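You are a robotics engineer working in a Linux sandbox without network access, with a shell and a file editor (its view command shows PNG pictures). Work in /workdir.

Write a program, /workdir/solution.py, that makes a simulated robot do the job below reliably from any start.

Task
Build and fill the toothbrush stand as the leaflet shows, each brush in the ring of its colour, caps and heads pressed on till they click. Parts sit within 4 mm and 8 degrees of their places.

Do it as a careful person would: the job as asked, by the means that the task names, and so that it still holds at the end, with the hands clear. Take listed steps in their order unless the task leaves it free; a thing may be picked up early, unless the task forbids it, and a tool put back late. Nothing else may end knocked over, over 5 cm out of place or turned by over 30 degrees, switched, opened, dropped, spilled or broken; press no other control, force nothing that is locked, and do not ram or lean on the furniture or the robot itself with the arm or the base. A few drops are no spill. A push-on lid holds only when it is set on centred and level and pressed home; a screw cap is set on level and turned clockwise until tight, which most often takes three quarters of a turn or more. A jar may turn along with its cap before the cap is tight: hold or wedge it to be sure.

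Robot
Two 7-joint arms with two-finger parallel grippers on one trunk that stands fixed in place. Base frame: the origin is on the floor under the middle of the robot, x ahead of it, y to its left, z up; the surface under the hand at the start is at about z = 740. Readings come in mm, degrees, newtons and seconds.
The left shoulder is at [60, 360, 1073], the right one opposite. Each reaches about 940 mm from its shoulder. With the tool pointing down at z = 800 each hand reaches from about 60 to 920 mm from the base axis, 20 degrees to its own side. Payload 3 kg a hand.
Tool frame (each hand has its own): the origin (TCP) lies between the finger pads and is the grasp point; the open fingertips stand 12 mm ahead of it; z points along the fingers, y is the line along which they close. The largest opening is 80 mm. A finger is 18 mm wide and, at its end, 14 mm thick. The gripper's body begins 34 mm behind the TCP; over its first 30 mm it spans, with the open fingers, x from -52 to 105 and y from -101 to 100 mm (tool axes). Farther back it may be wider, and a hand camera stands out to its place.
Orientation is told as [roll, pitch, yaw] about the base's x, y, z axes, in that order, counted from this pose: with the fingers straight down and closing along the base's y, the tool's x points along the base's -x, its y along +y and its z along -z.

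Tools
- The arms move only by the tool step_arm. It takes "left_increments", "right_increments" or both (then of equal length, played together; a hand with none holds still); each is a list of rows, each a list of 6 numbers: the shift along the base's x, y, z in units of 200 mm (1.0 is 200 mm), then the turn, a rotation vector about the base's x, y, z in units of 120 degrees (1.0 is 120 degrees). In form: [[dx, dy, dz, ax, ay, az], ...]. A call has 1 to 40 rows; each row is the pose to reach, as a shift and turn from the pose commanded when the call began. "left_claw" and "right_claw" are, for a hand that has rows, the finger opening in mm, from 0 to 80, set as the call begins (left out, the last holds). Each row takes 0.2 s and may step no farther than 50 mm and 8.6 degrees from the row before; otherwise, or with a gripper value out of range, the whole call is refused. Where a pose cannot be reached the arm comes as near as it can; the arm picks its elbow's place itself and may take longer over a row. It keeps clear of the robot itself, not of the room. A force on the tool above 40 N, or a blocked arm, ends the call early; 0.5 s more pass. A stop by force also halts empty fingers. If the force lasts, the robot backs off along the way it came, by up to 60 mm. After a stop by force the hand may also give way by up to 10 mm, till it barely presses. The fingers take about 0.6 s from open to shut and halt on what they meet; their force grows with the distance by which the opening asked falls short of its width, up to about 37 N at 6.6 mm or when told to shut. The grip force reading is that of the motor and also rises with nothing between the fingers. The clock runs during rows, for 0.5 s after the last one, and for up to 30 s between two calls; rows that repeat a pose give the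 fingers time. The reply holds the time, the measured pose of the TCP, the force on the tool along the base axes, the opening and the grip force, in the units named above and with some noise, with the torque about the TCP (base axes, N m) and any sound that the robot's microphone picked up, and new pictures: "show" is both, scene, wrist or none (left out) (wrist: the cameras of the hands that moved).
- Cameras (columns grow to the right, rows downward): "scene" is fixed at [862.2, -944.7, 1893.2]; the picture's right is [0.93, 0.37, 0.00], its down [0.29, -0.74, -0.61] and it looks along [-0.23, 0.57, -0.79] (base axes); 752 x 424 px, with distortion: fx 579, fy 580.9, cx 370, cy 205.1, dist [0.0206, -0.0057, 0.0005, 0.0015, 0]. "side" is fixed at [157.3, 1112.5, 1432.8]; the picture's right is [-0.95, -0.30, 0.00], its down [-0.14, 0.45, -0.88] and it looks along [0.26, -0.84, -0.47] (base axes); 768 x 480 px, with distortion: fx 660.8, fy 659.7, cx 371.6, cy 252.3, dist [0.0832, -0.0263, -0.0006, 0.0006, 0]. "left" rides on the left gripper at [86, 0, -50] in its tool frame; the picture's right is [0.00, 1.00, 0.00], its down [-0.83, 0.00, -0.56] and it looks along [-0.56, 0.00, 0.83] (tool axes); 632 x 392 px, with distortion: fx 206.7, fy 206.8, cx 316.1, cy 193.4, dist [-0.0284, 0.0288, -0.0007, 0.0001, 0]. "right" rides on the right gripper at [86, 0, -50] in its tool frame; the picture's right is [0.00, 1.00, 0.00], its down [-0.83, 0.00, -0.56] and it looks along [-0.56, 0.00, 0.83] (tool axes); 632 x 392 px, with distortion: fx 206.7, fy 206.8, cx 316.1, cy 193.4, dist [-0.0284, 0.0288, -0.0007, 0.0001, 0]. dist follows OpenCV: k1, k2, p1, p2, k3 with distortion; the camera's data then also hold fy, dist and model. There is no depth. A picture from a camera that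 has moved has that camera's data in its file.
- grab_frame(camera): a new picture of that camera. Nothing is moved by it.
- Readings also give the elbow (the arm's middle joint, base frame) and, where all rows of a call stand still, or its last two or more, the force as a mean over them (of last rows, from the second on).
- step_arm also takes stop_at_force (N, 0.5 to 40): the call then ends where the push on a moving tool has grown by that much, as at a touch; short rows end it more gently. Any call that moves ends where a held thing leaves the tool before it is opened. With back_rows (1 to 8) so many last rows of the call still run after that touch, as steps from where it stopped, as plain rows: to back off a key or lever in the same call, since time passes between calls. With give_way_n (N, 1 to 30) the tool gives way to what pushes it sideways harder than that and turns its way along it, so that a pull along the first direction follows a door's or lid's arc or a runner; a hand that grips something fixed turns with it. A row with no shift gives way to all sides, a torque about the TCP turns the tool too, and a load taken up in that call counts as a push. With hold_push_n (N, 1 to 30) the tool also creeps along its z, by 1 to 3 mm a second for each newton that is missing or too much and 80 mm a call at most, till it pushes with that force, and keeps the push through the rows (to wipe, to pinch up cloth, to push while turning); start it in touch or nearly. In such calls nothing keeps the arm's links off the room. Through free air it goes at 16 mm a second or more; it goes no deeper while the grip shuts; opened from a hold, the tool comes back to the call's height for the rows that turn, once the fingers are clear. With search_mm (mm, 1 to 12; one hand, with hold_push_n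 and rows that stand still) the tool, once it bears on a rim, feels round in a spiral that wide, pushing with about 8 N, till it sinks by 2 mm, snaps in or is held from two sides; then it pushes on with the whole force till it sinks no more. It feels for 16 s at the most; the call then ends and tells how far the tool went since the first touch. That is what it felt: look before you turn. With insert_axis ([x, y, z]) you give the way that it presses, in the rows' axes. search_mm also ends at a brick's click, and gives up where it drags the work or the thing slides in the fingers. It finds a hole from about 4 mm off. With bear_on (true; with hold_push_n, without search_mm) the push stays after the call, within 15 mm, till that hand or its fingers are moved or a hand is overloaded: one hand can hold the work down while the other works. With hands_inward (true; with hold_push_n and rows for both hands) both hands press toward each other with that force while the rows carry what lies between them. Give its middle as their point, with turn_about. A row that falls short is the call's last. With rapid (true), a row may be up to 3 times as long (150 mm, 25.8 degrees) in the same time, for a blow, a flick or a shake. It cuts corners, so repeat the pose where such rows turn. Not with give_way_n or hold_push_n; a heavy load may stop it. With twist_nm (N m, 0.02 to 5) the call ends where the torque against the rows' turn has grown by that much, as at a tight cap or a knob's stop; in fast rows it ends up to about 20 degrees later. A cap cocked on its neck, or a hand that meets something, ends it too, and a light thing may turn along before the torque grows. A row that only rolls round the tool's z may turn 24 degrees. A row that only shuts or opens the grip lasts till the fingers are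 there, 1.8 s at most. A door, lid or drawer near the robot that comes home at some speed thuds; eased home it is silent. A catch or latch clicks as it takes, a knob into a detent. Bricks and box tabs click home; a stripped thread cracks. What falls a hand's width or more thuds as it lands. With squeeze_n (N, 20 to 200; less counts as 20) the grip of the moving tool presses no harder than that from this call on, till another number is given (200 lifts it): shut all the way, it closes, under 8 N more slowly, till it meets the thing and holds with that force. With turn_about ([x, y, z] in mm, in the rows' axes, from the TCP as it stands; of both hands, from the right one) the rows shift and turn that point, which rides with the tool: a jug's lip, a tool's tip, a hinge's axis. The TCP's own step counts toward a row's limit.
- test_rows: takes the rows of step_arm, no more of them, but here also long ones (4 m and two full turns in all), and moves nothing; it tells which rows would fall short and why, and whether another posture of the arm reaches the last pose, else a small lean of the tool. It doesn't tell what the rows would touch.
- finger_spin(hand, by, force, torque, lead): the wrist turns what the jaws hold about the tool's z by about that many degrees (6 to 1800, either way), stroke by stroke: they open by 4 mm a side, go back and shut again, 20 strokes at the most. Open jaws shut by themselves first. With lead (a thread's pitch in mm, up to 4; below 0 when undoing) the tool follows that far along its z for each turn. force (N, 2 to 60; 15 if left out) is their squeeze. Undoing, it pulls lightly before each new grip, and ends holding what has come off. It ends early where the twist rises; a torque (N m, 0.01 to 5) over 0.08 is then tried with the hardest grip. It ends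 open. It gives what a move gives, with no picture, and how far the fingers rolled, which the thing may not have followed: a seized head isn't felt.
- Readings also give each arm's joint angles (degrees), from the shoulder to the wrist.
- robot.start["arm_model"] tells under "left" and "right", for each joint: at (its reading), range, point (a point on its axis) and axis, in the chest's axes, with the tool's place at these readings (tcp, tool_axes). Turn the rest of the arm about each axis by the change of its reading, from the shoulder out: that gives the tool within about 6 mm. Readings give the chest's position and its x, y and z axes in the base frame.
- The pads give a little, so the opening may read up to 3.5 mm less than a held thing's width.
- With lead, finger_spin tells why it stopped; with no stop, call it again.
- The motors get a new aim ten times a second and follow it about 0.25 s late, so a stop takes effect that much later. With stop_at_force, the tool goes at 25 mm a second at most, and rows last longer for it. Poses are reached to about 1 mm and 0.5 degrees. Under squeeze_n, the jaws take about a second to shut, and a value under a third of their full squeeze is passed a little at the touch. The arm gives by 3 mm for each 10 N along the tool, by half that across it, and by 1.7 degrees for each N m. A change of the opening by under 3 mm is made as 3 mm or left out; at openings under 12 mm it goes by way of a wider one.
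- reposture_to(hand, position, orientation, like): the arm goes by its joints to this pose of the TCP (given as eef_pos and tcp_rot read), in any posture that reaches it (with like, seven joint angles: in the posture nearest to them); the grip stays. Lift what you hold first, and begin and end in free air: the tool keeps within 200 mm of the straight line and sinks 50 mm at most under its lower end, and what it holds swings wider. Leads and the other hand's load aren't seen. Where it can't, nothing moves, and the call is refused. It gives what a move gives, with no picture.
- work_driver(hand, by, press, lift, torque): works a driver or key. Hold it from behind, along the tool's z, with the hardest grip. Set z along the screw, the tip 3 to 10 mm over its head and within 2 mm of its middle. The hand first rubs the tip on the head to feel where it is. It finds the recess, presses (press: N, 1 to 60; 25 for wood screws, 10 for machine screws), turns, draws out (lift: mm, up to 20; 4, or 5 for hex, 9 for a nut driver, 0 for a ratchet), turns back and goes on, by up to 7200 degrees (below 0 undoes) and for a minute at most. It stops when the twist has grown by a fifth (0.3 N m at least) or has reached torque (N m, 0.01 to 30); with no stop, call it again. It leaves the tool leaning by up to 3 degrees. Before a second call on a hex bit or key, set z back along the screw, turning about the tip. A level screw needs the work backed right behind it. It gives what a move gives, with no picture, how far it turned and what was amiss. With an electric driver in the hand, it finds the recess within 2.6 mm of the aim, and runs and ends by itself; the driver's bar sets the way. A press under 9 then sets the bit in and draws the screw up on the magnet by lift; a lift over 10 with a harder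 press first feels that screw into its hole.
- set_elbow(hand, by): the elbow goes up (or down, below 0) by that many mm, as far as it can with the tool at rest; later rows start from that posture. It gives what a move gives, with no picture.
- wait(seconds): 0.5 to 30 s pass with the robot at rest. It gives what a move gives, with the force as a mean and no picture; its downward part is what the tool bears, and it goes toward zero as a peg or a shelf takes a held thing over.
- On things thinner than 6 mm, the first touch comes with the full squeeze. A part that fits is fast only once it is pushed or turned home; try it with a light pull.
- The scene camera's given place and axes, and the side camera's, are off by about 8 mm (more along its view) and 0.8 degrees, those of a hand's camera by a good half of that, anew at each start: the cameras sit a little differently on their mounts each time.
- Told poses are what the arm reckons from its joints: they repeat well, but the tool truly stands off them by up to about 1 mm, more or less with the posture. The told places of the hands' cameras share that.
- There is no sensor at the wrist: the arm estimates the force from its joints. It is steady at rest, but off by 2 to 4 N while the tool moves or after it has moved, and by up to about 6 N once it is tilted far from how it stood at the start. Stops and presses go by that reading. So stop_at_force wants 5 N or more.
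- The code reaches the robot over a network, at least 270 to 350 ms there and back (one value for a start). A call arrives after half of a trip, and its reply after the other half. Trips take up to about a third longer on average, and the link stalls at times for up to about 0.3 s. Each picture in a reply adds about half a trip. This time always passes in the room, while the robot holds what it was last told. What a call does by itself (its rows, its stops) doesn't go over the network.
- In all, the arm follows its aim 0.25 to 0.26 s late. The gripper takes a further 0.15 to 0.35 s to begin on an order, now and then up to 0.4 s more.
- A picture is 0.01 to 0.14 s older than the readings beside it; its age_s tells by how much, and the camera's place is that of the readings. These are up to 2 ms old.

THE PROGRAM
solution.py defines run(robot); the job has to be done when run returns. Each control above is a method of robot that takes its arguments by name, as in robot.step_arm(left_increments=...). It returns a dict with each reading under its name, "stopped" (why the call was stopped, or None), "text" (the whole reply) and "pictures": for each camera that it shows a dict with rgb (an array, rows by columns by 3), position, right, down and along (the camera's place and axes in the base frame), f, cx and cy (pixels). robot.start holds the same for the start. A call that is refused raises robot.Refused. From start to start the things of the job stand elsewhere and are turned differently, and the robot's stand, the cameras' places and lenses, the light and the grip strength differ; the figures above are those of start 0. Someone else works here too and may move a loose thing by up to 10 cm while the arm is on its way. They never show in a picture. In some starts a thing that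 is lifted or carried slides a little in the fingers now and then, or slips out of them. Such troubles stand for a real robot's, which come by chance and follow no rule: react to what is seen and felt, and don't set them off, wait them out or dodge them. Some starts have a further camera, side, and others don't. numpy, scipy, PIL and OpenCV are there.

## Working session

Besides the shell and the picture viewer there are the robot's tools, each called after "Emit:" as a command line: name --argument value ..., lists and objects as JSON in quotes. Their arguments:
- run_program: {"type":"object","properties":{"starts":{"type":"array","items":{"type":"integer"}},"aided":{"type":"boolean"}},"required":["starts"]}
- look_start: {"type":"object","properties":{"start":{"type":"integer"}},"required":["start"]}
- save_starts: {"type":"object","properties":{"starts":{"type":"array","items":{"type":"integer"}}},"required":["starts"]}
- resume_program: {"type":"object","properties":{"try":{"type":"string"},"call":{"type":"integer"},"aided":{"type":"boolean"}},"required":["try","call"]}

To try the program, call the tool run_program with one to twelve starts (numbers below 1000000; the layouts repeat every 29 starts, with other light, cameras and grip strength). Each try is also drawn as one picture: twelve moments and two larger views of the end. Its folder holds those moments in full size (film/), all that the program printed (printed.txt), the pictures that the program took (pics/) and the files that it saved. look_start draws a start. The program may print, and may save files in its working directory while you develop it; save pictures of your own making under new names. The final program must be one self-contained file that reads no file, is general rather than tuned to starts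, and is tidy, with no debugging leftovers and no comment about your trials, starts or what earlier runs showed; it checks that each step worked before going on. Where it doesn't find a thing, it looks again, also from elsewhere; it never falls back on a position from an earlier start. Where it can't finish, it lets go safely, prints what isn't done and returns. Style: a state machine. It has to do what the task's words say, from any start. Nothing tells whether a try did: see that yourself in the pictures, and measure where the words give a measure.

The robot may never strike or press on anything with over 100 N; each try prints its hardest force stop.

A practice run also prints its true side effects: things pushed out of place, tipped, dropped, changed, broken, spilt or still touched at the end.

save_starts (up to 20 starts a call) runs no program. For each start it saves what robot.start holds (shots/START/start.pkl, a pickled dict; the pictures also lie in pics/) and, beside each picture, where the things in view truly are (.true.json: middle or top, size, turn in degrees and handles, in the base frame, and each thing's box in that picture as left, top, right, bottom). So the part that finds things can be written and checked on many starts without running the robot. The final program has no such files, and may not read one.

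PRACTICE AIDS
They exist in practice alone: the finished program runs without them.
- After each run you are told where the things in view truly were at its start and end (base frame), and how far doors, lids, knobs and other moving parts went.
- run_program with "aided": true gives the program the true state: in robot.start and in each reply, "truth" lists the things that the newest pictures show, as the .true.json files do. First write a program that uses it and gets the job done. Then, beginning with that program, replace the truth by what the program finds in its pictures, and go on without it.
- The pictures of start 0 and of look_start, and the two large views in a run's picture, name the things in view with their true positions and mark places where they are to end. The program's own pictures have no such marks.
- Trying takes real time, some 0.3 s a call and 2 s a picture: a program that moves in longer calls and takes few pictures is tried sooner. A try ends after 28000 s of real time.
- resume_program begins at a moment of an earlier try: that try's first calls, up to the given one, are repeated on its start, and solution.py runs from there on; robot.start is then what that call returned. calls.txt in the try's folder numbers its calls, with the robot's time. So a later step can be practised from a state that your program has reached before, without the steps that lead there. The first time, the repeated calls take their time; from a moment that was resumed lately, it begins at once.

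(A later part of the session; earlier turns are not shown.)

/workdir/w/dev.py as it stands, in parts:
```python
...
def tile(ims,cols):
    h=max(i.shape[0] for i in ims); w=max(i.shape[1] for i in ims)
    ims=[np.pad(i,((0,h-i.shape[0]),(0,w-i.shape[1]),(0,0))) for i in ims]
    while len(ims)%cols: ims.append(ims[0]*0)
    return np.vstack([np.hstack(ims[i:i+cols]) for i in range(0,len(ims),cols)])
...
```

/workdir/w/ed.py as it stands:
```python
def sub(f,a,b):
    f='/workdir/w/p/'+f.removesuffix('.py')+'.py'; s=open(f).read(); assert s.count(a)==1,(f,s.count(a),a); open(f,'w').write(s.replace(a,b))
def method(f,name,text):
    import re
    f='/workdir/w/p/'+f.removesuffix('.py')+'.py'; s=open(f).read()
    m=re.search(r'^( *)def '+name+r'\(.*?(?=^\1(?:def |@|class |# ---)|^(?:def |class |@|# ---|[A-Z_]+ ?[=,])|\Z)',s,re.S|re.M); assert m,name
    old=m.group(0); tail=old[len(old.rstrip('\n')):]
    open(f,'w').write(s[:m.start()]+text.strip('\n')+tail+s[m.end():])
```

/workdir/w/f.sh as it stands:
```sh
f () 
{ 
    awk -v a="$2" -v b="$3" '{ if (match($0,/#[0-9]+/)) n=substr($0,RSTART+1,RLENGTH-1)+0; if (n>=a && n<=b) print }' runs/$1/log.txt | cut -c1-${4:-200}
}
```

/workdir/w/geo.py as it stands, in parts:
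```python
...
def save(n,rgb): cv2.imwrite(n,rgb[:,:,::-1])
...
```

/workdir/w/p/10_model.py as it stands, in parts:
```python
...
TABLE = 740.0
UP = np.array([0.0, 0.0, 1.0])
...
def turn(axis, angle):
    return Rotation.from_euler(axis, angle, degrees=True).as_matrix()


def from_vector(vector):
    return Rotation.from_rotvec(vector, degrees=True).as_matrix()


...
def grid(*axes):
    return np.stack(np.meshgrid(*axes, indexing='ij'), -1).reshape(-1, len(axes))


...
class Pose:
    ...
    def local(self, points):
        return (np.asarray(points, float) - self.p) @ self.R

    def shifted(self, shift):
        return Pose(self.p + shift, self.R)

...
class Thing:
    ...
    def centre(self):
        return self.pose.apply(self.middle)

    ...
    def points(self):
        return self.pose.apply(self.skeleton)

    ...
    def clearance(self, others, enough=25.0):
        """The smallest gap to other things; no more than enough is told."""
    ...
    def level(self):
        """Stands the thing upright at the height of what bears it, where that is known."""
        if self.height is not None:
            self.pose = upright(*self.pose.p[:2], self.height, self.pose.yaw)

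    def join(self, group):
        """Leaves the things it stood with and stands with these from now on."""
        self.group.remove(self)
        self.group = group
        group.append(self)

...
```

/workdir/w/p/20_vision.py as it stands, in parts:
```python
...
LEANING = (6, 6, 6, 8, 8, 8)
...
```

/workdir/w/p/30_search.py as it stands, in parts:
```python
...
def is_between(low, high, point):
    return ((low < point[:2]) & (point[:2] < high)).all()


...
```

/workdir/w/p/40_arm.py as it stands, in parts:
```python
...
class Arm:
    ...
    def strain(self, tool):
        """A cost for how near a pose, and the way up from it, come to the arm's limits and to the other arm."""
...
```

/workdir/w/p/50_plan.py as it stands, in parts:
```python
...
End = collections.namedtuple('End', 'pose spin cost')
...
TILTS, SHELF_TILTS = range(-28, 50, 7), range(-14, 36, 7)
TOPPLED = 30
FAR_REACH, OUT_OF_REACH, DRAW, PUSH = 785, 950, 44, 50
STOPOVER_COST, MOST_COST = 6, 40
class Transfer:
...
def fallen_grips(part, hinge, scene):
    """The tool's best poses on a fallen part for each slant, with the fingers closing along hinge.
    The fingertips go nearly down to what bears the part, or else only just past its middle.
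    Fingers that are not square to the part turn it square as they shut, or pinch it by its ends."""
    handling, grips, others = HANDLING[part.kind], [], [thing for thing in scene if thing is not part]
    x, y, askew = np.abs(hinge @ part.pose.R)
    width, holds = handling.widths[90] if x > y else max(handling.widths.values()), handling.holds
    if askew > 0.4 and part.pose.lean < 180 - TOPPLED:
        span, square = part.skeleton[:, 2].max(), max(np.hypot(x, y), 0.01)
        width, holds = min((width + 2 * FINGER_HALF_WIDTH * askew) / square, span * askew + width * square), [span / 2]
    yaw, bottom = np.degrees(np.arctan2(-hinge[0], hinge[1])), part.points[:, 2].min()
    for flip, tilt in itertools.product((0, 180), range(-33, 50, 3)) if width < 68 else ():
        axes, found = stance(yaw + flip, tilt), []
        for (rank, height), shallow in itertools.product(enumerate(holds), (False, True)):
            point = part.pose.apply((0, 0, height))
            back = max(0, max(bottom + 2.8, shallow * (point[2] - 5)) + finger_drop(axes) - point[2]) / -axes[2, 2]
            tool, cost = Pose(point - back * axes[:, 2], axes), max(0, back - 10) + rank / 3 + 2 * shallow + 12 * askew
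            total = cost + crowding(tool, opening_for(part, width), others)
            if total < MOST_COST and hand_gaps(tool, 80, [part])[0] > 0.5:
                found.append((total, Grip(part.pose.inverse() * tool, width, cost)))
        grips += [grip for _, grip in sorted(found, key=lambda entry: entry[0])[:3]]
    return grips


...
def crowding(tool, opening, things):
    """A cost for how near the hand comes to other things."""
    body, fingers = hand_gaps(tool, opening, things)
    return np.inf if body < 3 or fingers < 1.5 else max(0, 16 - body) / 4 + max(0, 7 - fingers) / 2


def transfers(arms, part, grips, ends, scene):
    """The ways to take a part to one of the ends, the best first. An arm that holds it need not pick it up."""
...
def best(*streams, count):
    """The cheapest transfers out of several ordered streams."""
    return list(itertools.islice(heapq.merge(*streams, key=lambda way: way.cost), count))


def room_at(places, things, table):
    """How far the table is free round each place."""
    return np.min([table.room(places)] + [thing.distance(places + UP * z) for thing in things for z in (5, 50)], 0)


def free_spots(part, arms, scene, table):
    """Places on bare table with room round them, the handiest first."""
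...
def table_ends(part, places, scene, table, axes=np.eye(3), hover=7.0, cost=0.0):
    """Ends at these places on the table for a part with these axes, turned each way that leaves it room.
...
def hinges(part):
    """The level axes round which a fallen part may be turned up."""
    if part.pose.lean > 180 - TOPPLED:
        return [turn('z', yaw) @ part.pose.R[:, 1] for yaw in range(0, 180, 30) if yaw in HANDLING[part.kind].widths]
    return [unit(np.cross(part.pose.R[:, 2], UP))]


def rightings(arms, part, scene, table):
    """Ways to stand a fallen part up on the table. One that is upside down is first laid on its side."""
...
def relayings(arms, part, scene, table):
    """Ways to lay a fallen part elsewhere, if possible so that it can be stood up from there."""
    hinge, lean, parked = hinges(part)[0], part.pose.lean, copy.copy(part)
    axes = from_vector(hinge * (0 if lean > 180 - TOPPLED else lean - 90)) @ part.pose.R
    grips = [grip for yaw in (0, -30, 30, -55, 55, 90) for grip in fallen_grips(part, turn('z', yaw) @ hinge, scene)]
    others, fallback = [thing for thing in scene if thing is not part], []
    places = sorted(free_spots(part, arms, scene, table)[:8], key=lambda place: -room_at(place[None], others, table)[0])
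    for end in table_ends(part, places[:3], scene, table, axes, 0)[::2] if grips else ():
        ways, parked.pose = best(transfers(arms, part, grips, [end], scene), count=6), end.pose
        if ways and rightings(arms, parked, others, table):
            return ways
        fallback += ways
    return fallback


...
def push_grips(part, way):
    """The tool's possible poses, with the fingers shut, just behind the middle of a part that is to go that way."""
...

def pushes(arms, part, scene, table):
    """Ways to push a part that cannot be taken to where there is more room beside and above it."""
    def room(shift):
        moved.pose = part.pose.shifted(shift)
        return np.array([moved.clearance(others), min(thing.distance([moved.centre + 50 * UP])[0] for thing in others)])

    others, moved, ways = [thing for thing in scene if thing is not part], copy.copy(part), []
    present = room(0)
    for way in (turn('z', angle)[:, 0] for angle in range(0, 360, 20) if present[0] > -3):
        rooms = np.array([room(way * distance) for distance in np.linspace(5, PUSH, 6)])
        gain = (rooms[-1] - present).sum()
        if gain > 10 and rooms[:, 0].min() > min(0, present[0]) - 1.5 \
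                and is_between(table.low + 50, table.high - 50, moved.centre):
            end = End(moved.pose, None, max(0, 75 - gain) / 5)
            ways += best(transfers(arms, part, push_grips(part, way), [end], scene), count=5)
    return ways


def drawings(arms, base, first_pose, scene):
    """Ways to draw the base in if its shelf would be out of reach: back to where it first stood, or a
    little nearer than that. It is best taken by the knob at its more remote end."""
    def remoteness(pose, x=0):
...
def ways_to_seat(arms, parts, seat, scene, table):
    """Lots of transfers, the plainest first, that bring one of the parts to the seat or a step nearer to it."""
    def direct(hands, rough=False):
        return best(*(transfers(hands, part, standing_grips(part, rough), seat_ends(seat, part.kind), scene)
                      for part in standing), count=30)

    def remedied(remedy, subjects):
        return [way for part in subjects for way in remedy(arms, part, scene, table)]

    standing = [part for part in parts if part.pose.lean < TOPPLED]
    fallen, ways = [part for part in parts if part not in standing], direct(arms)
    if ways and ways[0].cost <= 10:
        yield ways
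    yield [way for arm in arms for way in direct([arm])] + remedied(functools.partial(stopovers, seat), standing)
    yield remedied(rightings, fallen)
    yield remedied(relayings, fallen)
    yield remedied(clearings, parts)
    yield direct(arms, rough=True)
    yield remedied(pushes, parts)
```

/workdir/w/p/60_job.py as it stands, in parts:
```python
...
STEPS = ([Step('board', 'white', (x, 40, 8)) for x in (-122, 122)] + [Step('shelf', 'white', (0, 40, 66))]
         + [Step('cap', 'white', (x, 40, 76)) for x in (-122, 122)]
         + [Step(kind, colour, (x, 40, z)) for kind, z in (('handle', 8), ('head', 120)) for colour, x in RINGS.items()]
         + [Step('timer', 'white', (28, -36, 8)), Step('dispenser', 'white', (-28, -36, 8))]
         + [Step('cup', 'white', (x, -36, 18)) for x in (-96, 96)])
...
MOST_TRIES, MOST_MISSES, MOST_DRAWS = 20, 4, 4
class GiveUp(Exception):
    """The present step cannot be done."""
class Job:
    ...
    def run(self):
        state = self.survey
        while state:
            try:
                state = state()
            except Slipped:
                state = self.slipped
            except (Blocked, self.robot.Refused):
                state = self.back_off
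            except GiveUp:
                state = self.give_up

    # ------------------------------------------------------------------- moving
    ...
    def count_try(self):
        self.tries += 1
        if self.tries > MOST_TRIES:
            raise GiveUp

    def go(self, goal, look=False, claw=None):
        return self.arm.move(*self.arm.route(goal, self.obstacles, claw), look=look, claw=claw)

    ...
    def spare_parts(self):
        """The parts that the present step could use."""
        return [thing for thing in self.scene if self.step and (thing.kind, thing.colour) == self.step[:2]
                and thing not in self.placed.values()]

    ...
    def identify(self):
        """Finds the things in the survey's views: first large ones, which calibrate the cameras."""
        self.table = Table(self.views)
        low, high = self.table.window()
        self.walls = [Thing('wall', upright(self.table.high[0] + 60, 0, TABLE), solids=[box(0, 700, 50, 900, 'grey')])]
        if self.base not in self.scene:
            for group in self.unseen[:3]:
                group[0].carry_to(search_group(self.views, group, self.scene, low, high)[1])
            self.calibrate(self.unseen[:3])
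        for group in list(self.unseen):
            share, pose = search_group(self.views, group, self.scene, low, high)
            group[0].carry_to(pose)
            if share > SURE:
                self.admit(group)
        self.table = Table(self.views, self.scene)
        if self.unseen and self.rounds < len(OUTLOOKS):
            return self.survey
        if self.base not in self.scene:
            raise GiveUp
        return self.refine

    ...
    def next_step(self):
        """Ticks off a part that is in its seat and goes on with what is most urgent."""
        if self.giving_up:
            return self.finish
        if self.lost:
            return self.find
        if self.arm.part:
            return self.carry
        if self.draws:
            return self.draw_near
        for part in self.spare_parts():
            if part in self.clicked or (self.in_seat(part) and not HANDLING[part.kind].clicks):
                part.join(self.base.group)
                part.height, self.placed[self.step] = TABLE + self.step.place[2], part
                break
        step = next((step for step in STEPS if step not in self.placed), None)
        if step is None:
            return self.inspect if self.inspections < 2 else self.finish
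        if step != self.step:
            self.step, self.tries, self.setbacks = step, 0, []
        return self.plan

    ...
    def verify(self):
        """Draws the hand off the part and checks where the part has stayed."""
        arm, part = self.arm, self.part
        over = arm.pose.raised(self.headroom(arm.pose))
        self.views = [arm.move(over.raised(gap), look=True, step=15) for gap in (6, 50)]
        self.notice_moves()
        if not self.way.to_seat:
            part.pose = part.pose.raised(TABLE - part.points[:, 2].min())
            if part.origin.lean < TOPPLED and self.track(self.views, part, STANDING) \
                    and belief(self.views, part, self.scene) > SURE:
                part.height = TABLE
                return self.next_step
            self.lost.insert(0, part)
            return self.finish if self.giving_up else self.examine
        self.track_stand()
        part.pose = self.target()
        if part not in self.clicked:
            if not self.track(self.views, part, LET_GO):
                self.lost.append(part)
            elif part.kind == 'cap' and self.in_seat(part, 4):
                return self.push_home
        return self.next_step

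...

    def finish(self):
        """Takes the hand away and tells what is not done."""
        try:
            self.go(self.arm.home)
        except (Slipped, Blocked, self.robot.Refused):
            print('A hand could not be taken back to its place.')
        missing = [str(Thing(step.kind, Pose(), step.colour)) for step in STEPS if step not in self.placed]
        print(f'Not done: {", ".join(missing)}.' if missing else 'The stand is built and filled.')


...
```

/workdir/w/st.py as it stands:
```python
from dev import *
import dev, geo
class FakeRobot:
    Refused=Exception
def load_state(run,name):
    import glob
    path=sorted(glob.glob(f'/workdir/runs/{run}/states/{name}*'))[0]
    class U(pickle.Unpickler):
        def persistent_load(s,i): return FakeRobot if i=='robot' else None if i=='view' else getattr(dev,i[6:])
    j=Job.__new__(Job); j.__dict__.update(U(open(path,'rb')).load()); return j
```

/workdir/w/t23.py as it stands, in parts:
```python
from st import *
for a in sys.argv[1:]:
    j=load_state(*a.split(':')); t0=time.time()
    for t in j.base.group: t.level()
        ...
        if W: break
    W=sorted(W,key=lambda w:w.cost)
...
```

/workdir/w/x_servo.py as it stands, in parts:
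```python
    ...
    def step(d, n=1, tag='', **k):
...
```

```bash
cd /workdir; . w/f.sh; f 039_start511 95 150 220 | grep -v "^  fit\|search" | cut -c1-200; ls runs/039_start511/; cat w/s7.py
```

```text
   #95 t262 l n23 [696.1 309.4 856.2] h-92/15 e[ 0.2 -0.6  0.3] 0.2 F[0.7, 0.4, 0.2] w55.9 q3:11    LOOK
   #96 t264 l n3 [695.  309.7 803.3] h-92/14 e[-0.2  0.3 -0.3] 0.2 F[-0.1, 0.9, -0.3] w55.9 q3:8    LOOK
== grasp #96 ('shelf', 'white', 0) 
   #97 t266 l n1 [695.9 309.  799.6] h-92/14 e[ 0.6 -0.3  0.3] 0.1 F[-0.1, 1.6, -0.6] w55.9 q3:8    
   #98 t268 l n10 [694.9 308.8 768.4] h-92/14 e[-0.4 -0.5  0.4] 0.2 F[0.6, 1.4, 0.6] w55.9 q3:6 {'stop_at_force': 10}   
   #99 t269 l n1 [694.9 308.9 768.4] h-92/14 e[0.  0.1 0. ] 0.1 F[0.6, 1.3, 0.6] w55.9 q3:6    LOOK
   #100 t272 l n2 [694.9 309.1 767.6] h-92/14 e[ 0.   0.2 -0.8] 0.1 F[0.8, 0.6, 0.9] w43.5 q3:5    LOOK
== carry #100 ('shelf', 'white', 0) 
   SLIPPED [685.8 285.9 813. ] 33.4 stopped in row 4 (left hand): the held thing left the tool; the commanded pose is now the measured one
== slipped #101 ('shelf', 'white', 0) 
   #102 t275 l n2 [686.  285.7 872.7] h-98/14 e[ 0.2 -0.2 -0.3] 0.2 F[1.1, -0.1, -0.9] w55.7 q3:16    
== next_step #103 ('shelf', 'white', 0) 
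== find #103 ('shelf', 'white', 0) shelf [686.5 286.  740. ] y-97.6 l0.0
   #105 t282 l n6 [688.9 300.1 984.5] h-100/20 e[-0.   0.4  0.3] 0.2 F[2.6, 0.2, -1.6] w79.6 q3:15    LOOK
   #107 t286 l n14 [616.7 311.8 973. ] h-20/5 e[-0.3  0.4  0.4] 0.1 F[0.0, -0.4, -0.2] w79.6 q3:10    LOOK
   #109 t290 l n14 [679.6 273.2 983.5] h60/20 e[-0.  -0.8 -0.7] 0.1 F[-2.3, 0.4, 0.6] w79.6 q3:4    LOOK
  locate shelf 0.97 [699.1 309.2 756.1] y-90.8 l13.4
== examine #109 ('shelf', 'white', 0) shelf [699.1 309.2 756.1] y-90.8 l13.4
   #111 t295 l n6 [689.2 295.2 883.5] h60/5 e[0.2 0.4 0.1] 0.3 F[-0.5, 0.2, 0.3] w79.6 q3:-0    LOOK
   #113 t300 l n16 [658.8 340.8 874. ] h-40/12 e[-0.2  0.4  0.4] 0.2 F[-0.6, 1.1, 0.4] w79.6 q3:21    LOOK
   #115 t304 l n15 [689.9 294.5 883.2] h-120/20 e[ 0.6 -0.8 -0.2] 0.2 F[1.2, 0.4, -0.4] w79.6 q3:20    LOOK
   #117 t309 l n15 [742.7 291.5 873.5] h160/12 e[-0.8 -0.1 -0.1] 0.3 F[-0.4, 0.6, -0.5] w79.6 q3:39    LOOK
  locate shelf 0.97 [699.4 308.8 755.3] y-90.8 l14.3
  orient shelf [699.3 308.8 755.3] y-90.8 l14.3 centre [697.1 308.1 764.7] axis [-0.24, -0.07, 0.97] b0.97
== next_step #117 ('shelf', 'white', 0) 
== plan #117 ('shelf', 'white', 0) 
== approach #119 ('shelf', 'white', 0) shelf left cost 2.9 spin 0 end [566.3 -31.  806. ] tilt 14>0
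   #120 t319 l n18 [696.7 307.8 855.1] h-92/14 e[ 0.3 -0.1  0.1] 0.2 F[0.8, 0.7, 0.1] w55.7 q3:-25    LOOK
   #121 t321 l n3 [696.2 307.9 803.4] h-92/14 e[ 0.1 -0.3 -0.2] 0.3 F[0.5, 1.4, 0.1] w55.7 q3:-21    LOOK
== grasp #121 ('shelf', 'white', 0) 
   #122 t322 l n1 [695.6 308.7 799.5] h-92/14 e[-0.5  0.5  0.1] 0.2 F[0.2, -0.1, 0.6] w55.7 q3:-20    
   #123 t325 l n9 [696.5 308.2 767.8] h-92/14 e[ 0.4  0.  -0.4] 0.2 F[-0.9, 1.5, 0.9] w55.7 q3:-17 {'stop_at_force': 10}   
   #124 t326 l n1 [696.5 308.3 767.9] h-92/14 e[0.  0.1 0.1] 0.0 F[-0.9, 1.6, 0.9] w55.7 q3:-17    LOOK
   #125 t328 l n2 [696.9 308.5 768.1] h-91/14 e[0.4 0.2 0.2] 0.6 F[-0.5, 0.1, 1.3] w43.5 q3:-18    LOOK
== carry #125 ('shelf', 'white', 0) 
   SLIPPED [690.4 292.7 811.9] 0.0 stopped in row 4 (left hand): the held thing left the tool; the commanded pose is now the measured one
== slipped #126 ('shelf', 'white', 0) 
   #127 t332 l n2 [690.7 292.3 871.3] h-96/14 e[ 0.3 -0.4 -0.6] 0.2 F[-0.3, 1.0, 0.3] w55.9 q3:-24    
== next_step #128 ('shelf', 'white', 0) 
== find #128 ('shelf', 'white', 0) shelf [691.  292.9 740. ] y-95.6 l0.0
   #130 t338 l n6 [692.8 307.2 984.6] h-100/20 e[-0.6  0.7  0.4] 0.4 F[1.0, 0.3, -0.4] w79.8 q3:-38    LOOK
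   #133 t344 l n14 [765.2 293.  972. ] h-180/5 e[ 0.1  0.1 -0.6] 0.4 F[-1.0, 0.0, -1.1] w79.8 q3:-2    LOOK
   #135 t350 l n24 [677.8 297.5 984.6] h-20/20 e[-0.2 -0.1  0.4] 0.5 F[-0.1, -0.5, 0.8] w79.8 q3:-31    LOOK
  locate shelf 0.96 [690.8 308.4 751. ] y-89.4 l27.2
== examine #135 ('shelf', 'white', 0) shelf [690.8 308.4 751. ] y-89.4 l27.2
   #137 t355 l n6 [671.4 313.5 877.5] h-20/5 e[-0.1 -0.2  0. ] 0.3 F[-0.8, -0.2, 0.2] w79.8 q3:-29    LOOK
   #139 t359 l n14 [695.1 357.  867.6] h-100/12 e[ 0.2 -0.1 -0.1] 0.4 F[-0.2, 0.1, 0.3] w79.8 q3:-8    LOOK
   #141 t366 l n24 [693.9 321.8 877.2] h60/20 e[-0.1  0.3 -0.3] 0.3 F[-1.2, 0.0, 0.3] w79.8 q3:-35    LOOK
   #143 t372 l n22 [723.  312.6 871.4] h-105/2 e[0.2 0.1 0.7] 0.3 F[0.2, -0.8, -0.7] w79.8 q3:-10    
   #144 t375 l n13 [735.9 308.2 867.1] h-180/12 e[ 0.  -0.1 -0.6] 0.4 F[-0.9, -0.2, -0.4] w79.8 q3:3    LOOK
  locate shelf 0.96 [690.7 308.1 750.5] y-89.4 l27.4
  orient shelf [690.7 308.1 750.6] y-89.4 l27.4 centre [686.3 308.  759.2] axis [-0.46, -0.01, 0.89] b0.96
== next_step #144 ('shelf', 'white', 0) 
== plan #144 ('shelf', 'white', 0) 
   #145 t388 l n21 [ 582.9  644.5 1017.2] h-16/3 e[-0.6  0.5  0.1] 0.5 F[1.0, -0.5, 0.1] w79.8 q3:-28    
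   #146 t391 l n8 [ 539.9  739.4 1060.1] h29/0 e[-0.1 -0.6  0.1] 0.6 F[0.1, 1.4, -0.2] w79.8 q3:-39    
== plan #147 ('shelf', 'white', 0) 
== give_up #148 ('shelf', 'white', 0) 
== finish #148 ('shelf', 'white', 0) 
   #149 t399 l n3 [ 540.8  740.  1060.1] h30/0 e[0.8 0.  0.1] 0.2 F[-0.3, 1.6, -0.3] w79.8 q3:-39    
calls.txt
film
film.png
log.txt
pics
printed.txt
solution.py
states
views.pkl
from dev import *
HW=int(sys.argv[4]) if len(sys.argv)>4 else 50
R=load_run(sys.argv[1]); at=np.array(list(map(float,sys.argv[3].split(',')))); ims=[]
a,b=map(int,sys.argv[2].split(','))
for n in range(a,b+1):
    if n not in R: continue
    r=R[n]; v=rview(r)
    if not v.shows(at[None])[0]: continue
    im=zoom(v,[],[],at,(HW,int(HW*.8)),200/HW).copy(); cv2.putText(im,f"{n}",(4,20),0,.7,(255,255,0),2); ims.append(im)
save('a.png',tile(ims[:12],4))
```

```bash
cd /workdir/w; python3 s7.py 039_start511 128,144 690,308,755 170; . ./f.sh; cd ..; f 039_start511 60 96 220 | grep -v "^  fit\|search" | grep -i "slip\|== approach\|orient\|== carry"
```

```text
== approach #69 ('shelf', 'white', 0) shelf left cost 0.3 spin 0 end [566.3 -31.  806. ] tilt 0>0
== carry #75 ('shelf', 'white', 0) 
   SLIPPED [672.6 239.6 814.2] 8.5 stopped in row 6 (left hand): the held thing left the tool; the commanded pose is now the measured one
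== slipped #76 ('shelf', 'white', 0) 
  orient shelf [698.9 310.9 755.8] y-91.2 l14.7 centre [696.5 310.2 765.2] axis [-0.24, -0.07, 0.97] b0.98
== approach #94 ('shelf', 'white', 0) shelf left cost 2.9 spin 0 end [566.3 -31.  806. ] tilt 15>0
```

View /workdir/w/a.png

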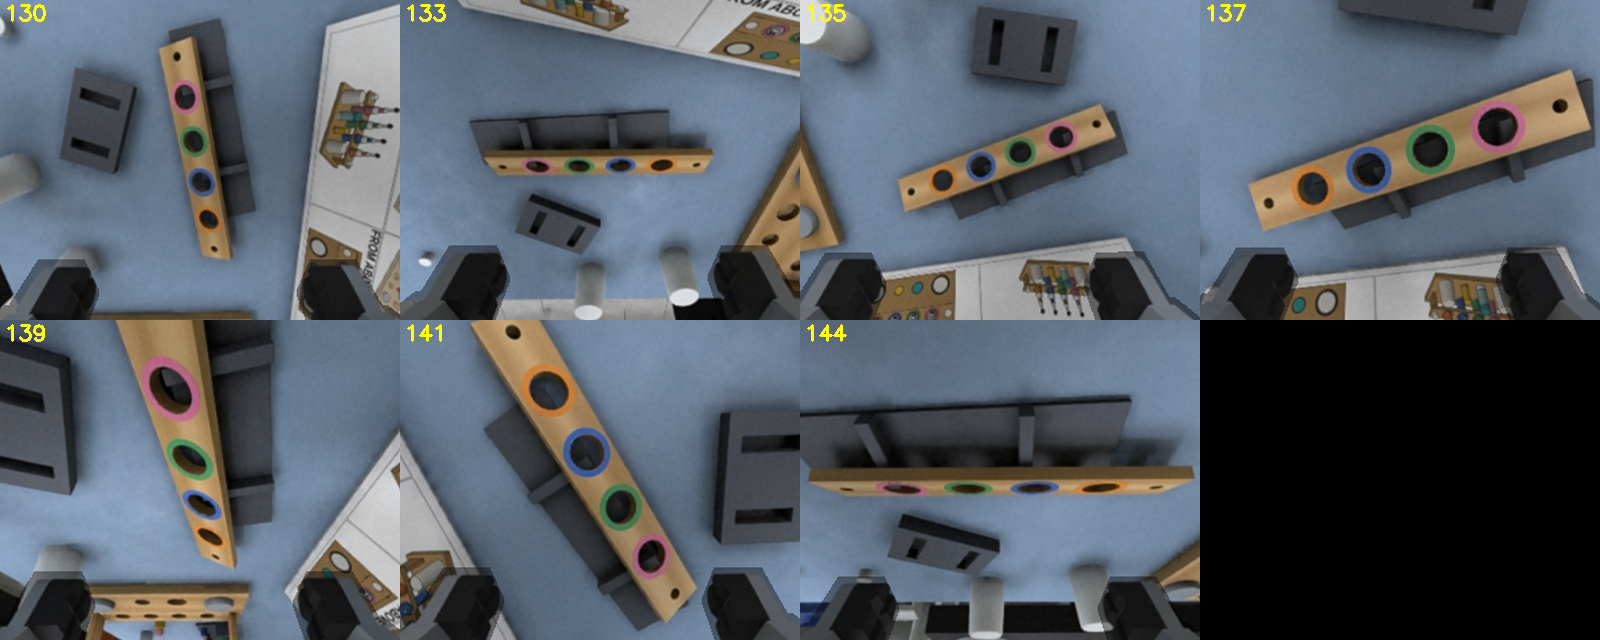

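```bash
cd /workdir/w; cat > e.py <<'E'
from ed import *
sub('50_plan',"    if askew > 0.4 and part.pose.lean < 180 - TOPPLED:","    if askew > 0.4 and part.pose.lean < 180 - TOPPLED or not holds:")
sub('50_plan','''    """Ways to lay a fallen part elsewhere, if possible so that it can be stood up from there."""
    hinge, lean, parked = hinges(part)[0], part.pose.lean, copy.copy(part)
    axes = from_vector(hinge * (0 if lean > 180 - TOPPLED else lean - 90)) @ part.pose.R
''','''    """Ways to lay a fallen part elsewhere, if possible so that it can be stood up from there.
    The shelf is set down on a slant from which it falls level by itself."""
    hinge, lean, parked, is_flat = hinges(part)[0], part.pose.lean, copy.copy(part), part.kind == 'shelf'
    axes = from_vector(hinge * (0 if lean > 180 - TOPPLED else 20 * (lean > 60) if is_flat else lean - 90)) @ part.pose.R
''')
sub('50_plan',"        if ways and rightings(arms, parked, others, table):","        if ways and not is_flat and rightings(arms, parked, others, table):")
sub('50_plan',"    yield remedied(relayings, fallen)\n","    yield remedied(relayings, fallen + [part for part in standing if part.kind == 'shelf' and part.pose.lean > LEANING])\n")
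sub('50_plan',"TOPPLED = 30\n","LEANING, TOPPLED = 8, 30\n")
sub('60_job',"            if part.origin.lean < TOPPLED and self.track","            if part.origin.lean < LEANING and self.track")
method('50_plan','pushes','''
def pushes(arms, part, scene, table):
    """Ways to push a part that cannot be taken to where there is more room beside and above it."""
    def room(shift):
        moved.pose = part.pose.shifted(shift)
        return moved.clearance(others), min([thing.distance([moved.centre + 50 * UP])[0] for thing in tall] + [110])

    others, moved, ways = [thing for thing in scene if thing is not part], copy.copy(part), []
    tall, present = [thing for thing in others if thing.points[:, 2].max() > part.centre[2] + 25], room(0)
    for way in (turn('z', angle)[:, 0] for angle in range(0, 360, 20)):
        ends = []
        for distance in range(10, PUSH + 1, 10):
            beside, above = room(way * distance)
            if beside < min(0, present[0]) - 1.5 or not is_between(table.low + 50, table.high - 50, moved.centre):
                break
            gain = beside + above - sum(present)
            if gain > 10:
                ends.append(End(moved.pose, None, max(0, 75 - gain) / 5 + distance / 30))
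        ways += best(transfers(arms, part, push_grips(part, way), ends, scene), count=5) if ends else []
    return ways
''')
sub('50_plan',"785, 950, 44, 50","785, 950, 44, 70")
E
python3 e.py; python3 t23.py 039_start511:0144_plan 039_start513:0291_plan 035_start443:0106_plan 035_start443:0108_plan 039_start515:0102_plan
```

```text
Traceback (most recent call last):
  File "/workdir/w/t23.py", line 5, in <module>
    for i,W in enumerate(ways_to_seat(j.arms,j.spare_parts(),j.seat(),j.obstacles,j.table)):
               ~~~~~~~~~^^^^^^^^^^^^^^^^^^^^^^^^^^^^^^^^^^^^^^^^^^^^^^^^^^^^^^^^^^^^^^^^^^^
  File "/workdir/w/p/50_plan.py", line 322, in ways_to_seat
    yield remedied(relayings, fallen + [part for part in standing if part.kind == 'shelf' and part.pose.lean > LEANING])
          ~~~~~~~~^^^^^^^^^^^^^^^^^^^^^^^^^^^^^^^^^^^^^^^^^^^^^^^^^^^^^^^^^^^^^^^^^^^^^^^^^^^^^^^^^^^^^^^^^^^^^^^^^^^^^^
  File "/workdir/w/p/50_plan.py", line 314, in remedied
    return [way for part in subjects for way in remedy(arms, part, scene, table)]
                                                ~~~~~~^^^^^^^^^^^^^^^^^^^^^^^^^^
  File "/workdir/w/p/50_plan.py", line 227, in relayings
    grips = [grip for yaw in (0, -30, 30, -55, 55, 90) for grip in fallen_grips(part, turn('z', yaw) @ hinge, scene)]
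                                                                   ~~~~~~~~~~~~^^^^^^^^^^^^^^^^^^^^^^^^^^^^^^^^^^^^^
  File "/workdir/w/p/50_plan.py", line 83, in fallen_grips
    width, holds = handling.widths[90] if x > y else max(handling.widths.values()), handling.holds
                   ~~~~~~~~~~~~~~~^^^^
KeyError: 90
```

```bash
cd /workdir/w; cat > e.py <<'E'
from ed import *
sub('50_plan',"handling.widths[90] if x > y","handling.widths.get(90, np.inf) if x > y")
sub('60_job','''            except GiveUp:
                state = self.give_up
''','''            except Exception as reason:
                print(f'Giving up: {reason!r}')
                state = self.report if state in (self.give_up, self.finish) else self.give_up
''')
sub('60_job','''        if self.tries > MOST_TRIES:
            raise GiveUp''','''        if self.tries > MOST_TRIES:
            raise GiveUp('too many tries at one step')''')
sub('60_job','''        if self.base not in self.scene:
            raise GiveUp''','''        if self.base not in self.scene:
            raise GiveUp('the base was not found')''')
sub('60_job','''< 20:
            raise GiveUp''','''< 20:
            raise GiveUp('no hand can get at the part')''')
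sub('60_job','''                return self.carry
        raise GiveUp''','''                return self.carry
        raise GiveUp('no place to set the part down')''')
method('60_job','finish','''
    def finish(self):
        self.go(self.arm.home)
        return self.report

    def report(self):
        missing = [str(Thing(step.kind, Pose(), step.colour)) for step in STEPS if step not in self.placed]
        print(f'Not done: {", ".join(missing)}.' if missing else 'The stand is built and filled.')
''')
sub('60_job','''    def finish(self):
        self.go(self.arm.home)
''','''    def finish(self):
        """Takes the hand away from the work."""
        try:
            self.go(self.arm.home)
        except (Slipped, Blocked, self.robot.Refused):
            print('A hand could not be taken back to its place.')
''')
E
python3 e.py; tail -32 p/60_job.py; python3 t23.py 039_start511:0144_plan 039_start513:0291_plan 035_start443:0106_plan 035_start443:0108_plan 039_start515:0102_plan
```

```text
        if not self.first_pose:
            return self.refine if self.base in self.scene else self.survey
        return self.set_down if arm.part else self.next_step

    def give_up(self):
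        """Sets down what the hand holds, or failing that lowers it on to whatever is under it."""
        arm, first = self.arm, not self.giving_up
        self.giving_up, self.tries = True, 0
        if arm.part and first:
            return self.set_down
        if arm.part:
            with contextlib.suppress(Slipped, Blocked, self.robot.Refused):
                arm.feel(arm.pose.raised(TABLE - 5 - arm.part.points[:, 2].min()), 8, 4.0)
                arm.grip(self.way.opening)
                arm.move(arm.pose.raised(120))
        return self.finish

    def finish(self):
        """Takes the hand away from the work."""
        try:
            self.go(self.arm.home)
        except (Slipped, Blocked, self.robot.Refused):
            print('A hand could not be taken back to its place.')
        return self.report

    def report(self):
        missing = [str(Thing(step.kind, Pose(), step.colour)) for step in STEPS if step not in self.placed]
        print(f'Not done: {", ".join(missing)}.' if missing else 'The stand is built and filled.')


def run(robot):
    Job(robot).run()
039_start511:0144_plan lot 2 6 5s Step(kind='shelf', colour='white', place=(0, 40, 66))
   shelf left 13.8 None [ 490.   -325.    750.59] yaw -119 lean 27 grip [-1.4   3.98 12.68] 55.65806206132331 h-89/9 > /9 spare 167 7 [25.   3.5]
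   shelf left 14.1 None [ 490.   -325.    750.59] yaw -119 lean 27 grip [-1.94  4.13 12.99] 55.65806206132331 h-89/12 > /12 spare 166 11 [25.   3.5]
   shelf left 14.3 None [ 490.   -325.    750.59] yaw -119 lean 27 grip [-2.53  4.27 13.26] 55.65806206132331 h-89/15 > /15 spare 165 15 [25.   3.5]
   shelf left 14.5 None [ 490.   -325.    750.59] yaw -119 lean 27 grip [-3.14  4.39 13.5 ] 55.65806206132331 h-89/18 > /18 spare 163 18 [25.   3.6]Traceback (most recent call last):
  File "/workdir/w/t23.py", line 5, in <module>
    for i,W in enumerate(ways_to_seat(j.arms,j.spare_parts(),j.seat(),j.obstacles,j.table)):
               ~~~~~~~~~^^^^^^^^^^^^^^^^^^^^^^^^^^^^^^^^^^^^^^^^^^^^^^^^^^^^^^^^^^^^^^^^^^^
  File "/workdir/w/p/50_plan.py", line 325, in ways_to_seat
    yield remedied(pushes, parts)
          ~~~~~~~~^^^^^^^^^^^^^^^
  File "/workdir/w/p/50_plan.py", line 314, in remedied
    return [way for part in subjects for way in remedy(arms, part, scene, table)]
                                                ~~~~~~^^^^^^^^^^^^^^^^^^^^^^^^^^
  File "/workdir/w/p/50_plan.py", line 273, in pushes
    tall, present = [thing for thing in others if thing.points[:, 2].max() > part.centre[2] + 25], room(0)
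                                                                                                   ~~~~^^^
  File "/workdir/w/p/50_plan.py", line 270, in room
    return moved.clearance(others), min([thing.distance([moved.centre + 50 * UP])[0] for thing in tall] + [110])
                                                                                                  ^^^^
NameError: cannot access free variable 'tall' where it is not associated with a value in enclosing scope. Did you mean: 'all'?
```

```bash
cd /workdir/w; cat > e.py <<'E'
from ed import *
sub('50_plan','''    tall, present = [thing for thing in others if thing.points[:, 2].max() > part.centre[2] + 25], room(0)
''','''    tall = [thing for thing in others if thing.points[:, 2].max() > part.centre[2] + 25]
    present = room(0)
''')
method('50_plan','relayings','''
def pinches(part, scene):
    """The tool's best poses on a fallen part, whichever way the fingers close."""
    hinge = hinges(part)[0]
    return [grip for yaw in (0, -30, 30, -55, 55, 90) for grip in fallen_grips(part, turn('z', yaw) @ hinge, scene)]


def levellings(arms, shelf, scene, table):
    """Ways to set a shelf that leans on something down on bare table, on a slant from which it falls level."""
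    axes = from_vector(hinges(shelf)[0] * (20 if shelf.pose.lean > 60 else 0)) @ shelf.pose.R
    ends = table_ends(shelf, free_spots(shelf, arms, scene, table), scene, table, axes, 0)
    return best(transfers(arms, shelf, pinches(shelf, scene), ends, scene), count=20)


def relayings(arms, part, scene, table):
    """Ways to lay a fallen part elsewhere, if possible so that it can be stood up from there."""
    lean, parked, grips = part.pose.lean, copy.copy(part), pinches(part, scene)
    axes = from_vector(hinges(part)[0] * (0 if lean > 180 - TOPPLED else lean - 90)) @ part.pose.R
    others, fallback = [thing for thing in scene if thing is not part], []
    places = sorted(free_spots(part, arms, scene, table)[:8], key=lambda place: -room_at(place[None], others, table)[0])
    for end in table_ends(part, places[:3], scene, table, axes, 0)[::2] if grips else ():
        ways, parked.pose = best(transfers(arms, part, grips, [end], scene), count=6), end.pose
        if ways and rightings(arms, parked, others, table):
            return ways
        fallback += ways
    return fallback
''')
sub('50_plan',"    yield remedied(relayings, fallen + [part for part in standing if part.kind == 'shelf' and part.pose.lean > LEANING])\n",
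"    yield remedied(levellings, [part for part in parts if part.kind == 'shelf' and part.pose.lean > LEANING])\n    yield remedied(relayings, fallen)\n")
E
python3 e.py; python3 t23.py 039_start511:0144_plan 039_start513:0291_plan 035_start443:0106_plan 035_start443:0108_plan 039_start515:0102_plan
```

```text
039_start511:0144_plan lot 2 15 8s Step(kind='shelf', colour='white', place=(0, 40, 66))
   shelf left 15.8 None [ 490.   -325.    750.59] yaw -119 lean 27 grip [-1.4   3.98 12.68] 55.65806206132331 h-89/9 > /9 spare 167 7 [25.   3.5]
   shelf left 16.1 None [ 490.   -325.    750.59] yaw -119 lean 27 grip [-1.94  4.13 12.99] 55.65806206132331 h-89/12 > /12 spare 166 11 [25.   3.5]
   shelf left 16.3 None [ 490.   -325.    750.59] yaw -119 lean 27 grip [-2.53  4.27 13.26] 55.65806206132331 h-89/15 > /15 spare 165 15 [25.   3.5]
   shelf left 16.5 None [ 490.   -325.    750.59] yaw -119 lean 27 grip [-3.14  4.39 13.5 ] 55.65806206132331 h-89/18 > /18 spare 163 18 [25.   3.6]
039_start513:0291_plan lot 6 0 30s Step(kind='head', colour='blue', place=(26.0, 40, 120))
035_start443:0106_plan lot 2 20 9s Step(kind='shelf', colour='white', place=(0, 40, 66))
   shelf left 11.3 None [ 510.   -265.    750.42] yaw -76 lean 28 grip [ 0.    3.49 11.52] 56.44483954724821 h-111/0 > /0 spare 118 30 [25.   1.8]
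   shelf left 11.4 None [ 510.   -265.    750.42] yaw -76 lean 28 grip [-0.33  3.92 11.81] 56.44483954724821 h-111/3 > /3 spare 117 36 [25.   1.8]
   shelf left 11.5 None [ 510.   -265.    750.42] yaw -76 lean 28 grip [-0.71  4.34 12.06] 56.44483954724821 h-111/6 > /6 spare 115 41 [25.   1.8]
   shelf left 11.5 None [ 510.   -265.    750.42] yaw -76 lean 28 grip [-1.12  4.78 12.26] 56.44483954724821 h-111/9 > /9 spare 113 46 [25.   1.8]
035_start443:0108_plan lot 2 20 9s Step(kind='shelf', colour='white', place=(0, 40, 66))
   shelf left 11.3 None [ 510.   -265.    750.42] yaw -76 lean 28 grip [ 0.    3.49 11.52] 56.44483954724821 h-111/0 > /0 spare 118 30 [25.   1.8]
   shelf left 11.4 None [ 510.   -265.    750.42] yaw -76 lean 28 grip [-0.33  3.92 11.81] 56.44483954724821 h-111/3 > /3 spare 117 36 [25.   1.8]
   shelf left 11.5 None [ 510.   -265.    750.42] yaw -76 lean 28 grip [-0.71  4.34 12.06] 56.44483954724821 h-111/6 > /6 spare 115 41 [25.   1.8]
   shelf left 11.5 None [ 510.   -265.    750.42] yaw -76 lean 28 grip [-1.12  4.78 12.26] 56.44483954724821 h-111/9 > /9 spare 113 46 [25.   1.8]
039_start515:0102_plan lot 0 70 20s Step(kind='cap', colour='white', place=(122, 40, 76))
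   cap right 10.6 70 [ 460.21 -135.28  816.  ] yaw -20 lean 0 grip [ 0.   0.  15.4] 40 h80/0 > /0 spare 34 347 [8.5 3. ]
   cap right 10.6 60 [ 460.21 -135.28  816.  ] yaw -30 lean 0 grip [ 0.   0.  15.4] 40 h80/0 > /0 spare 34 347 [8.5 3. ]
   cap right 10.6 50 [ 460.21 -135.28  816.  ] yaw -40 lean 0 grip [ 0.   0.  15.4] 40 h80/0 > /0 spare 34 347 [8.5 3. ]
   cap right 10.6 40 [ 460.21 -135.28  816.  ] yaw -50 lean 0 grip [ 0.   0.  15.4] 40 h80/0 > /0 spare 34 347 [8.5 3. ]
```

```bash
cd /workdir/w; cat > t51.py <<'E'
from st import *
ims=[]
for a in sys.argv[1:]:
    j=load_state(*a.split(':')); t0=time.time()
    part=j.spare_parts()[0]; others=[t for t in j.obstacles if t is not part]
    xs=np.arange(200,1150,5); ys=np.arange(-800,800,5)
    P=grid(xs,ys,[TABLE]); r=room_at(P,others,j.table).reshape(len(xs),len(ys))
    im=np.dstack([np.clip(r*2,0,255)]*3).astype(np.uint8); im[(r>50)&(r<55)]=(0,255,0)
    im=cv2.resize(im,None,fx=2.5,fy=2.5,interpolation=0)
    def px(p): return int((p[1]+800)/2),int((p[0]-200)/2)
    for p in free_spots(part,j.arms,j.obstacles,j.table): cv2.circle(im,px(p),4,(255,0,0),-1)
    for p in part.points: cv2.circle(im,px(p),1,(0,0,255),-1)
    ims.append(im)
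save('a.png',tile(ims,2))
E
python3 t51.py 039_start511:0144_plan 039_start513:0291_plan 035_start443:0106_plan 039_start515:0102_plan
```

```text
(no output)
```

View /workdir/w/a.png

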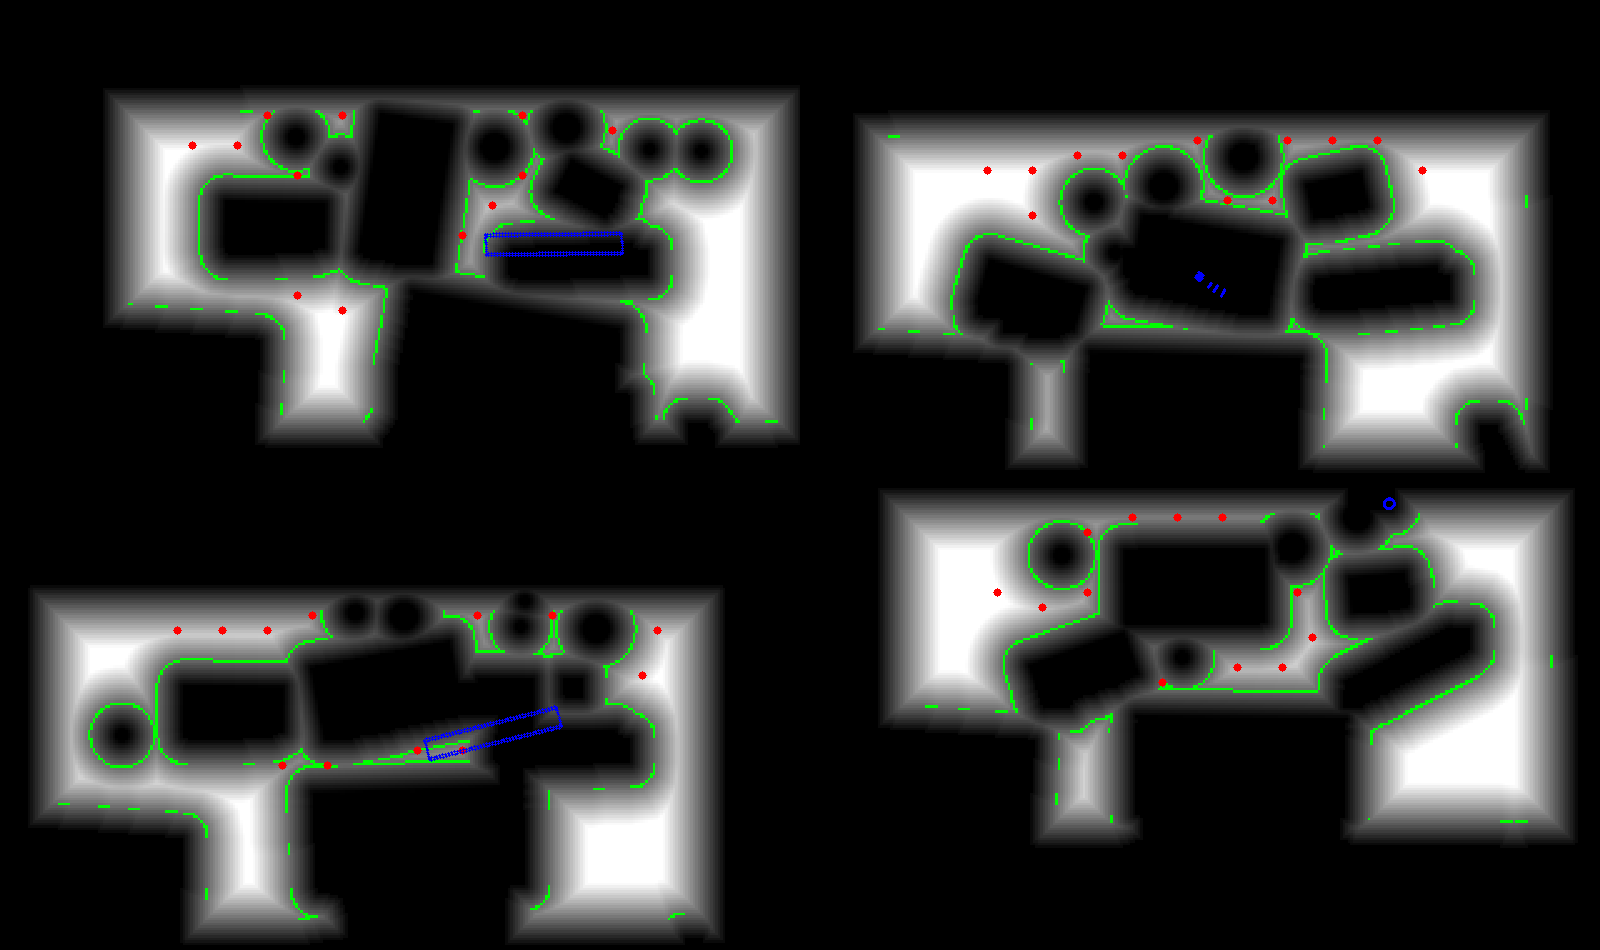

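```bash
cd /workdir/w; cat > e.py <<'E'
from ed import *
sub('50_plan',"""    ends = table_ends(shelf, free_spots(shelf, arms, scene, table), scene, table, axes, 0)
""","""    ends = [end for hands in (arms, arms[:1], arms[1:])
            for end in table_ends(shelf, free_spots(shelf, hands, scene, table), scene, table, axes, 0)]
""")
E
python3 e.py; python3 t23.py 039_start511:0144_plan  035_start443:0106_plan; cat > t50.py <<'E'
from st import *
for a in sys.argv[1:]:
    j=load_state(*a.split(':')); t0=time.time()
    for t in j.base.group: t.level()
    print('base',j.base.pose.p,j.base.pose.yaw)
    for part in j.spare_parts():
        scene=j.obstacles; table=j.table; others=[t for t in scene if t is not part]
        print('in base',j.base.pose.local(part.pose.p),j.base.pose.local(part.centre))
        for ang in range(0,360,20):
            way=turn('z',ang)[:,0]; G=push_grips(part,way); out=[]
            for g in G:
                tool=part.pose*g.pose; c=crowding(tool,0,others); s=min(arm.strain(tool) for arm in j.arms)
                out.append((c,s))
            out=np.array(out); print(ang,len(G),(out<99).sum(0),(out.sum(1)<99).sum())
E
python3 t50.py 039_start513:0291_plan
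```

```text
039_start511:0144_plan lot 2 20 6s Step(kind='shelf', colour='white', place=(0, 40, 66))
   shelf left 8.3 None [670.   605.   750.59] yaw -29 lean 27 grip [-0.36  3.41 12.08] 56.51963960935192 h-54/3 > /3 spare 173 152 [25.   3.8]
   shelf left 8.3 None [670.   605.   750.59] yaw -29 lean 27 grip [-0.74  3.36 12.57] 56.51963960935192 h-54/6 > /6 spare 179 161 [25.   3.8]
   shelf left 8.3 None [670.   605.   750.59] yaw -29 lean 27 grip [ 2.    5.57 12.6 ] 56.51963960935192 h-54/15 > /15 spare 129 89 [25.   3.8]
   shelf left 8.3 None [670.   605.   750.59] yaw -29 lean 27 grip [ 1.53  5.13 12.48] 56.51963960935192 h-54/12 > /12 spare 137 100 [25.   3.8]
035_start443:0106_plan lot 2 20 10s Step(kind='shelf', colour='white', place=(0, 40, 66))
   shelf left 9.5 None [600.   515.   750.42] yaw -166 lean 28 grip [-2.04  5.65 12.53] 56.44483954724821 h69/15 > /15 spare 108 189 [22.4  1.9]
   shelf left 9.5 None [600.   515.   750.42] yaw -166 lean 28 grip [-2.54  6.09 12.6 ] 56.44483954724821 h69/18 > /18 spare 105 179 [21.  2.]
   shelf left 9.5 None [600.   515.   750.42] yaw -166 lean 28 grip [-1.56  5.22 12.42] 56.44483954724821 h69/12 > /12 spare 111 199 [23.8  1.8]
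   shelf left 9.5 None [600.   515.   750.42] yaw -166 lean 28 grip [-1.12  4.78 12.26] 56.44483954724821 h69/9 > /9 spare 113 208 [24.2  1.8]
base [724.22   7.46 740.  ] 79.56878691771976
in base [ 49.23 -53.96  25.45] [  5.98 -33.4   23.92]
0 144 [ 12 113] 0
20 144 [  6 117] 0
40 144 [  6 117] 0
60 144 [ 13 113] 0
80 144 [15 96] 0
100 144 [22 90] 0
120 144 [24 57] 0
140 144 [28 57] 0
160 144 [37 55] 0
180 144 [40 51] 0
200 144 [45 48] 0
220 144 [38 41] 0
240 144 [15 78] 0
260 144 [ 0 90] 0
280 144 [10 96] 2
300 144 [10 97] 0
320 144 [ 14 105] 0
340 144 [ 11 113] 0
```

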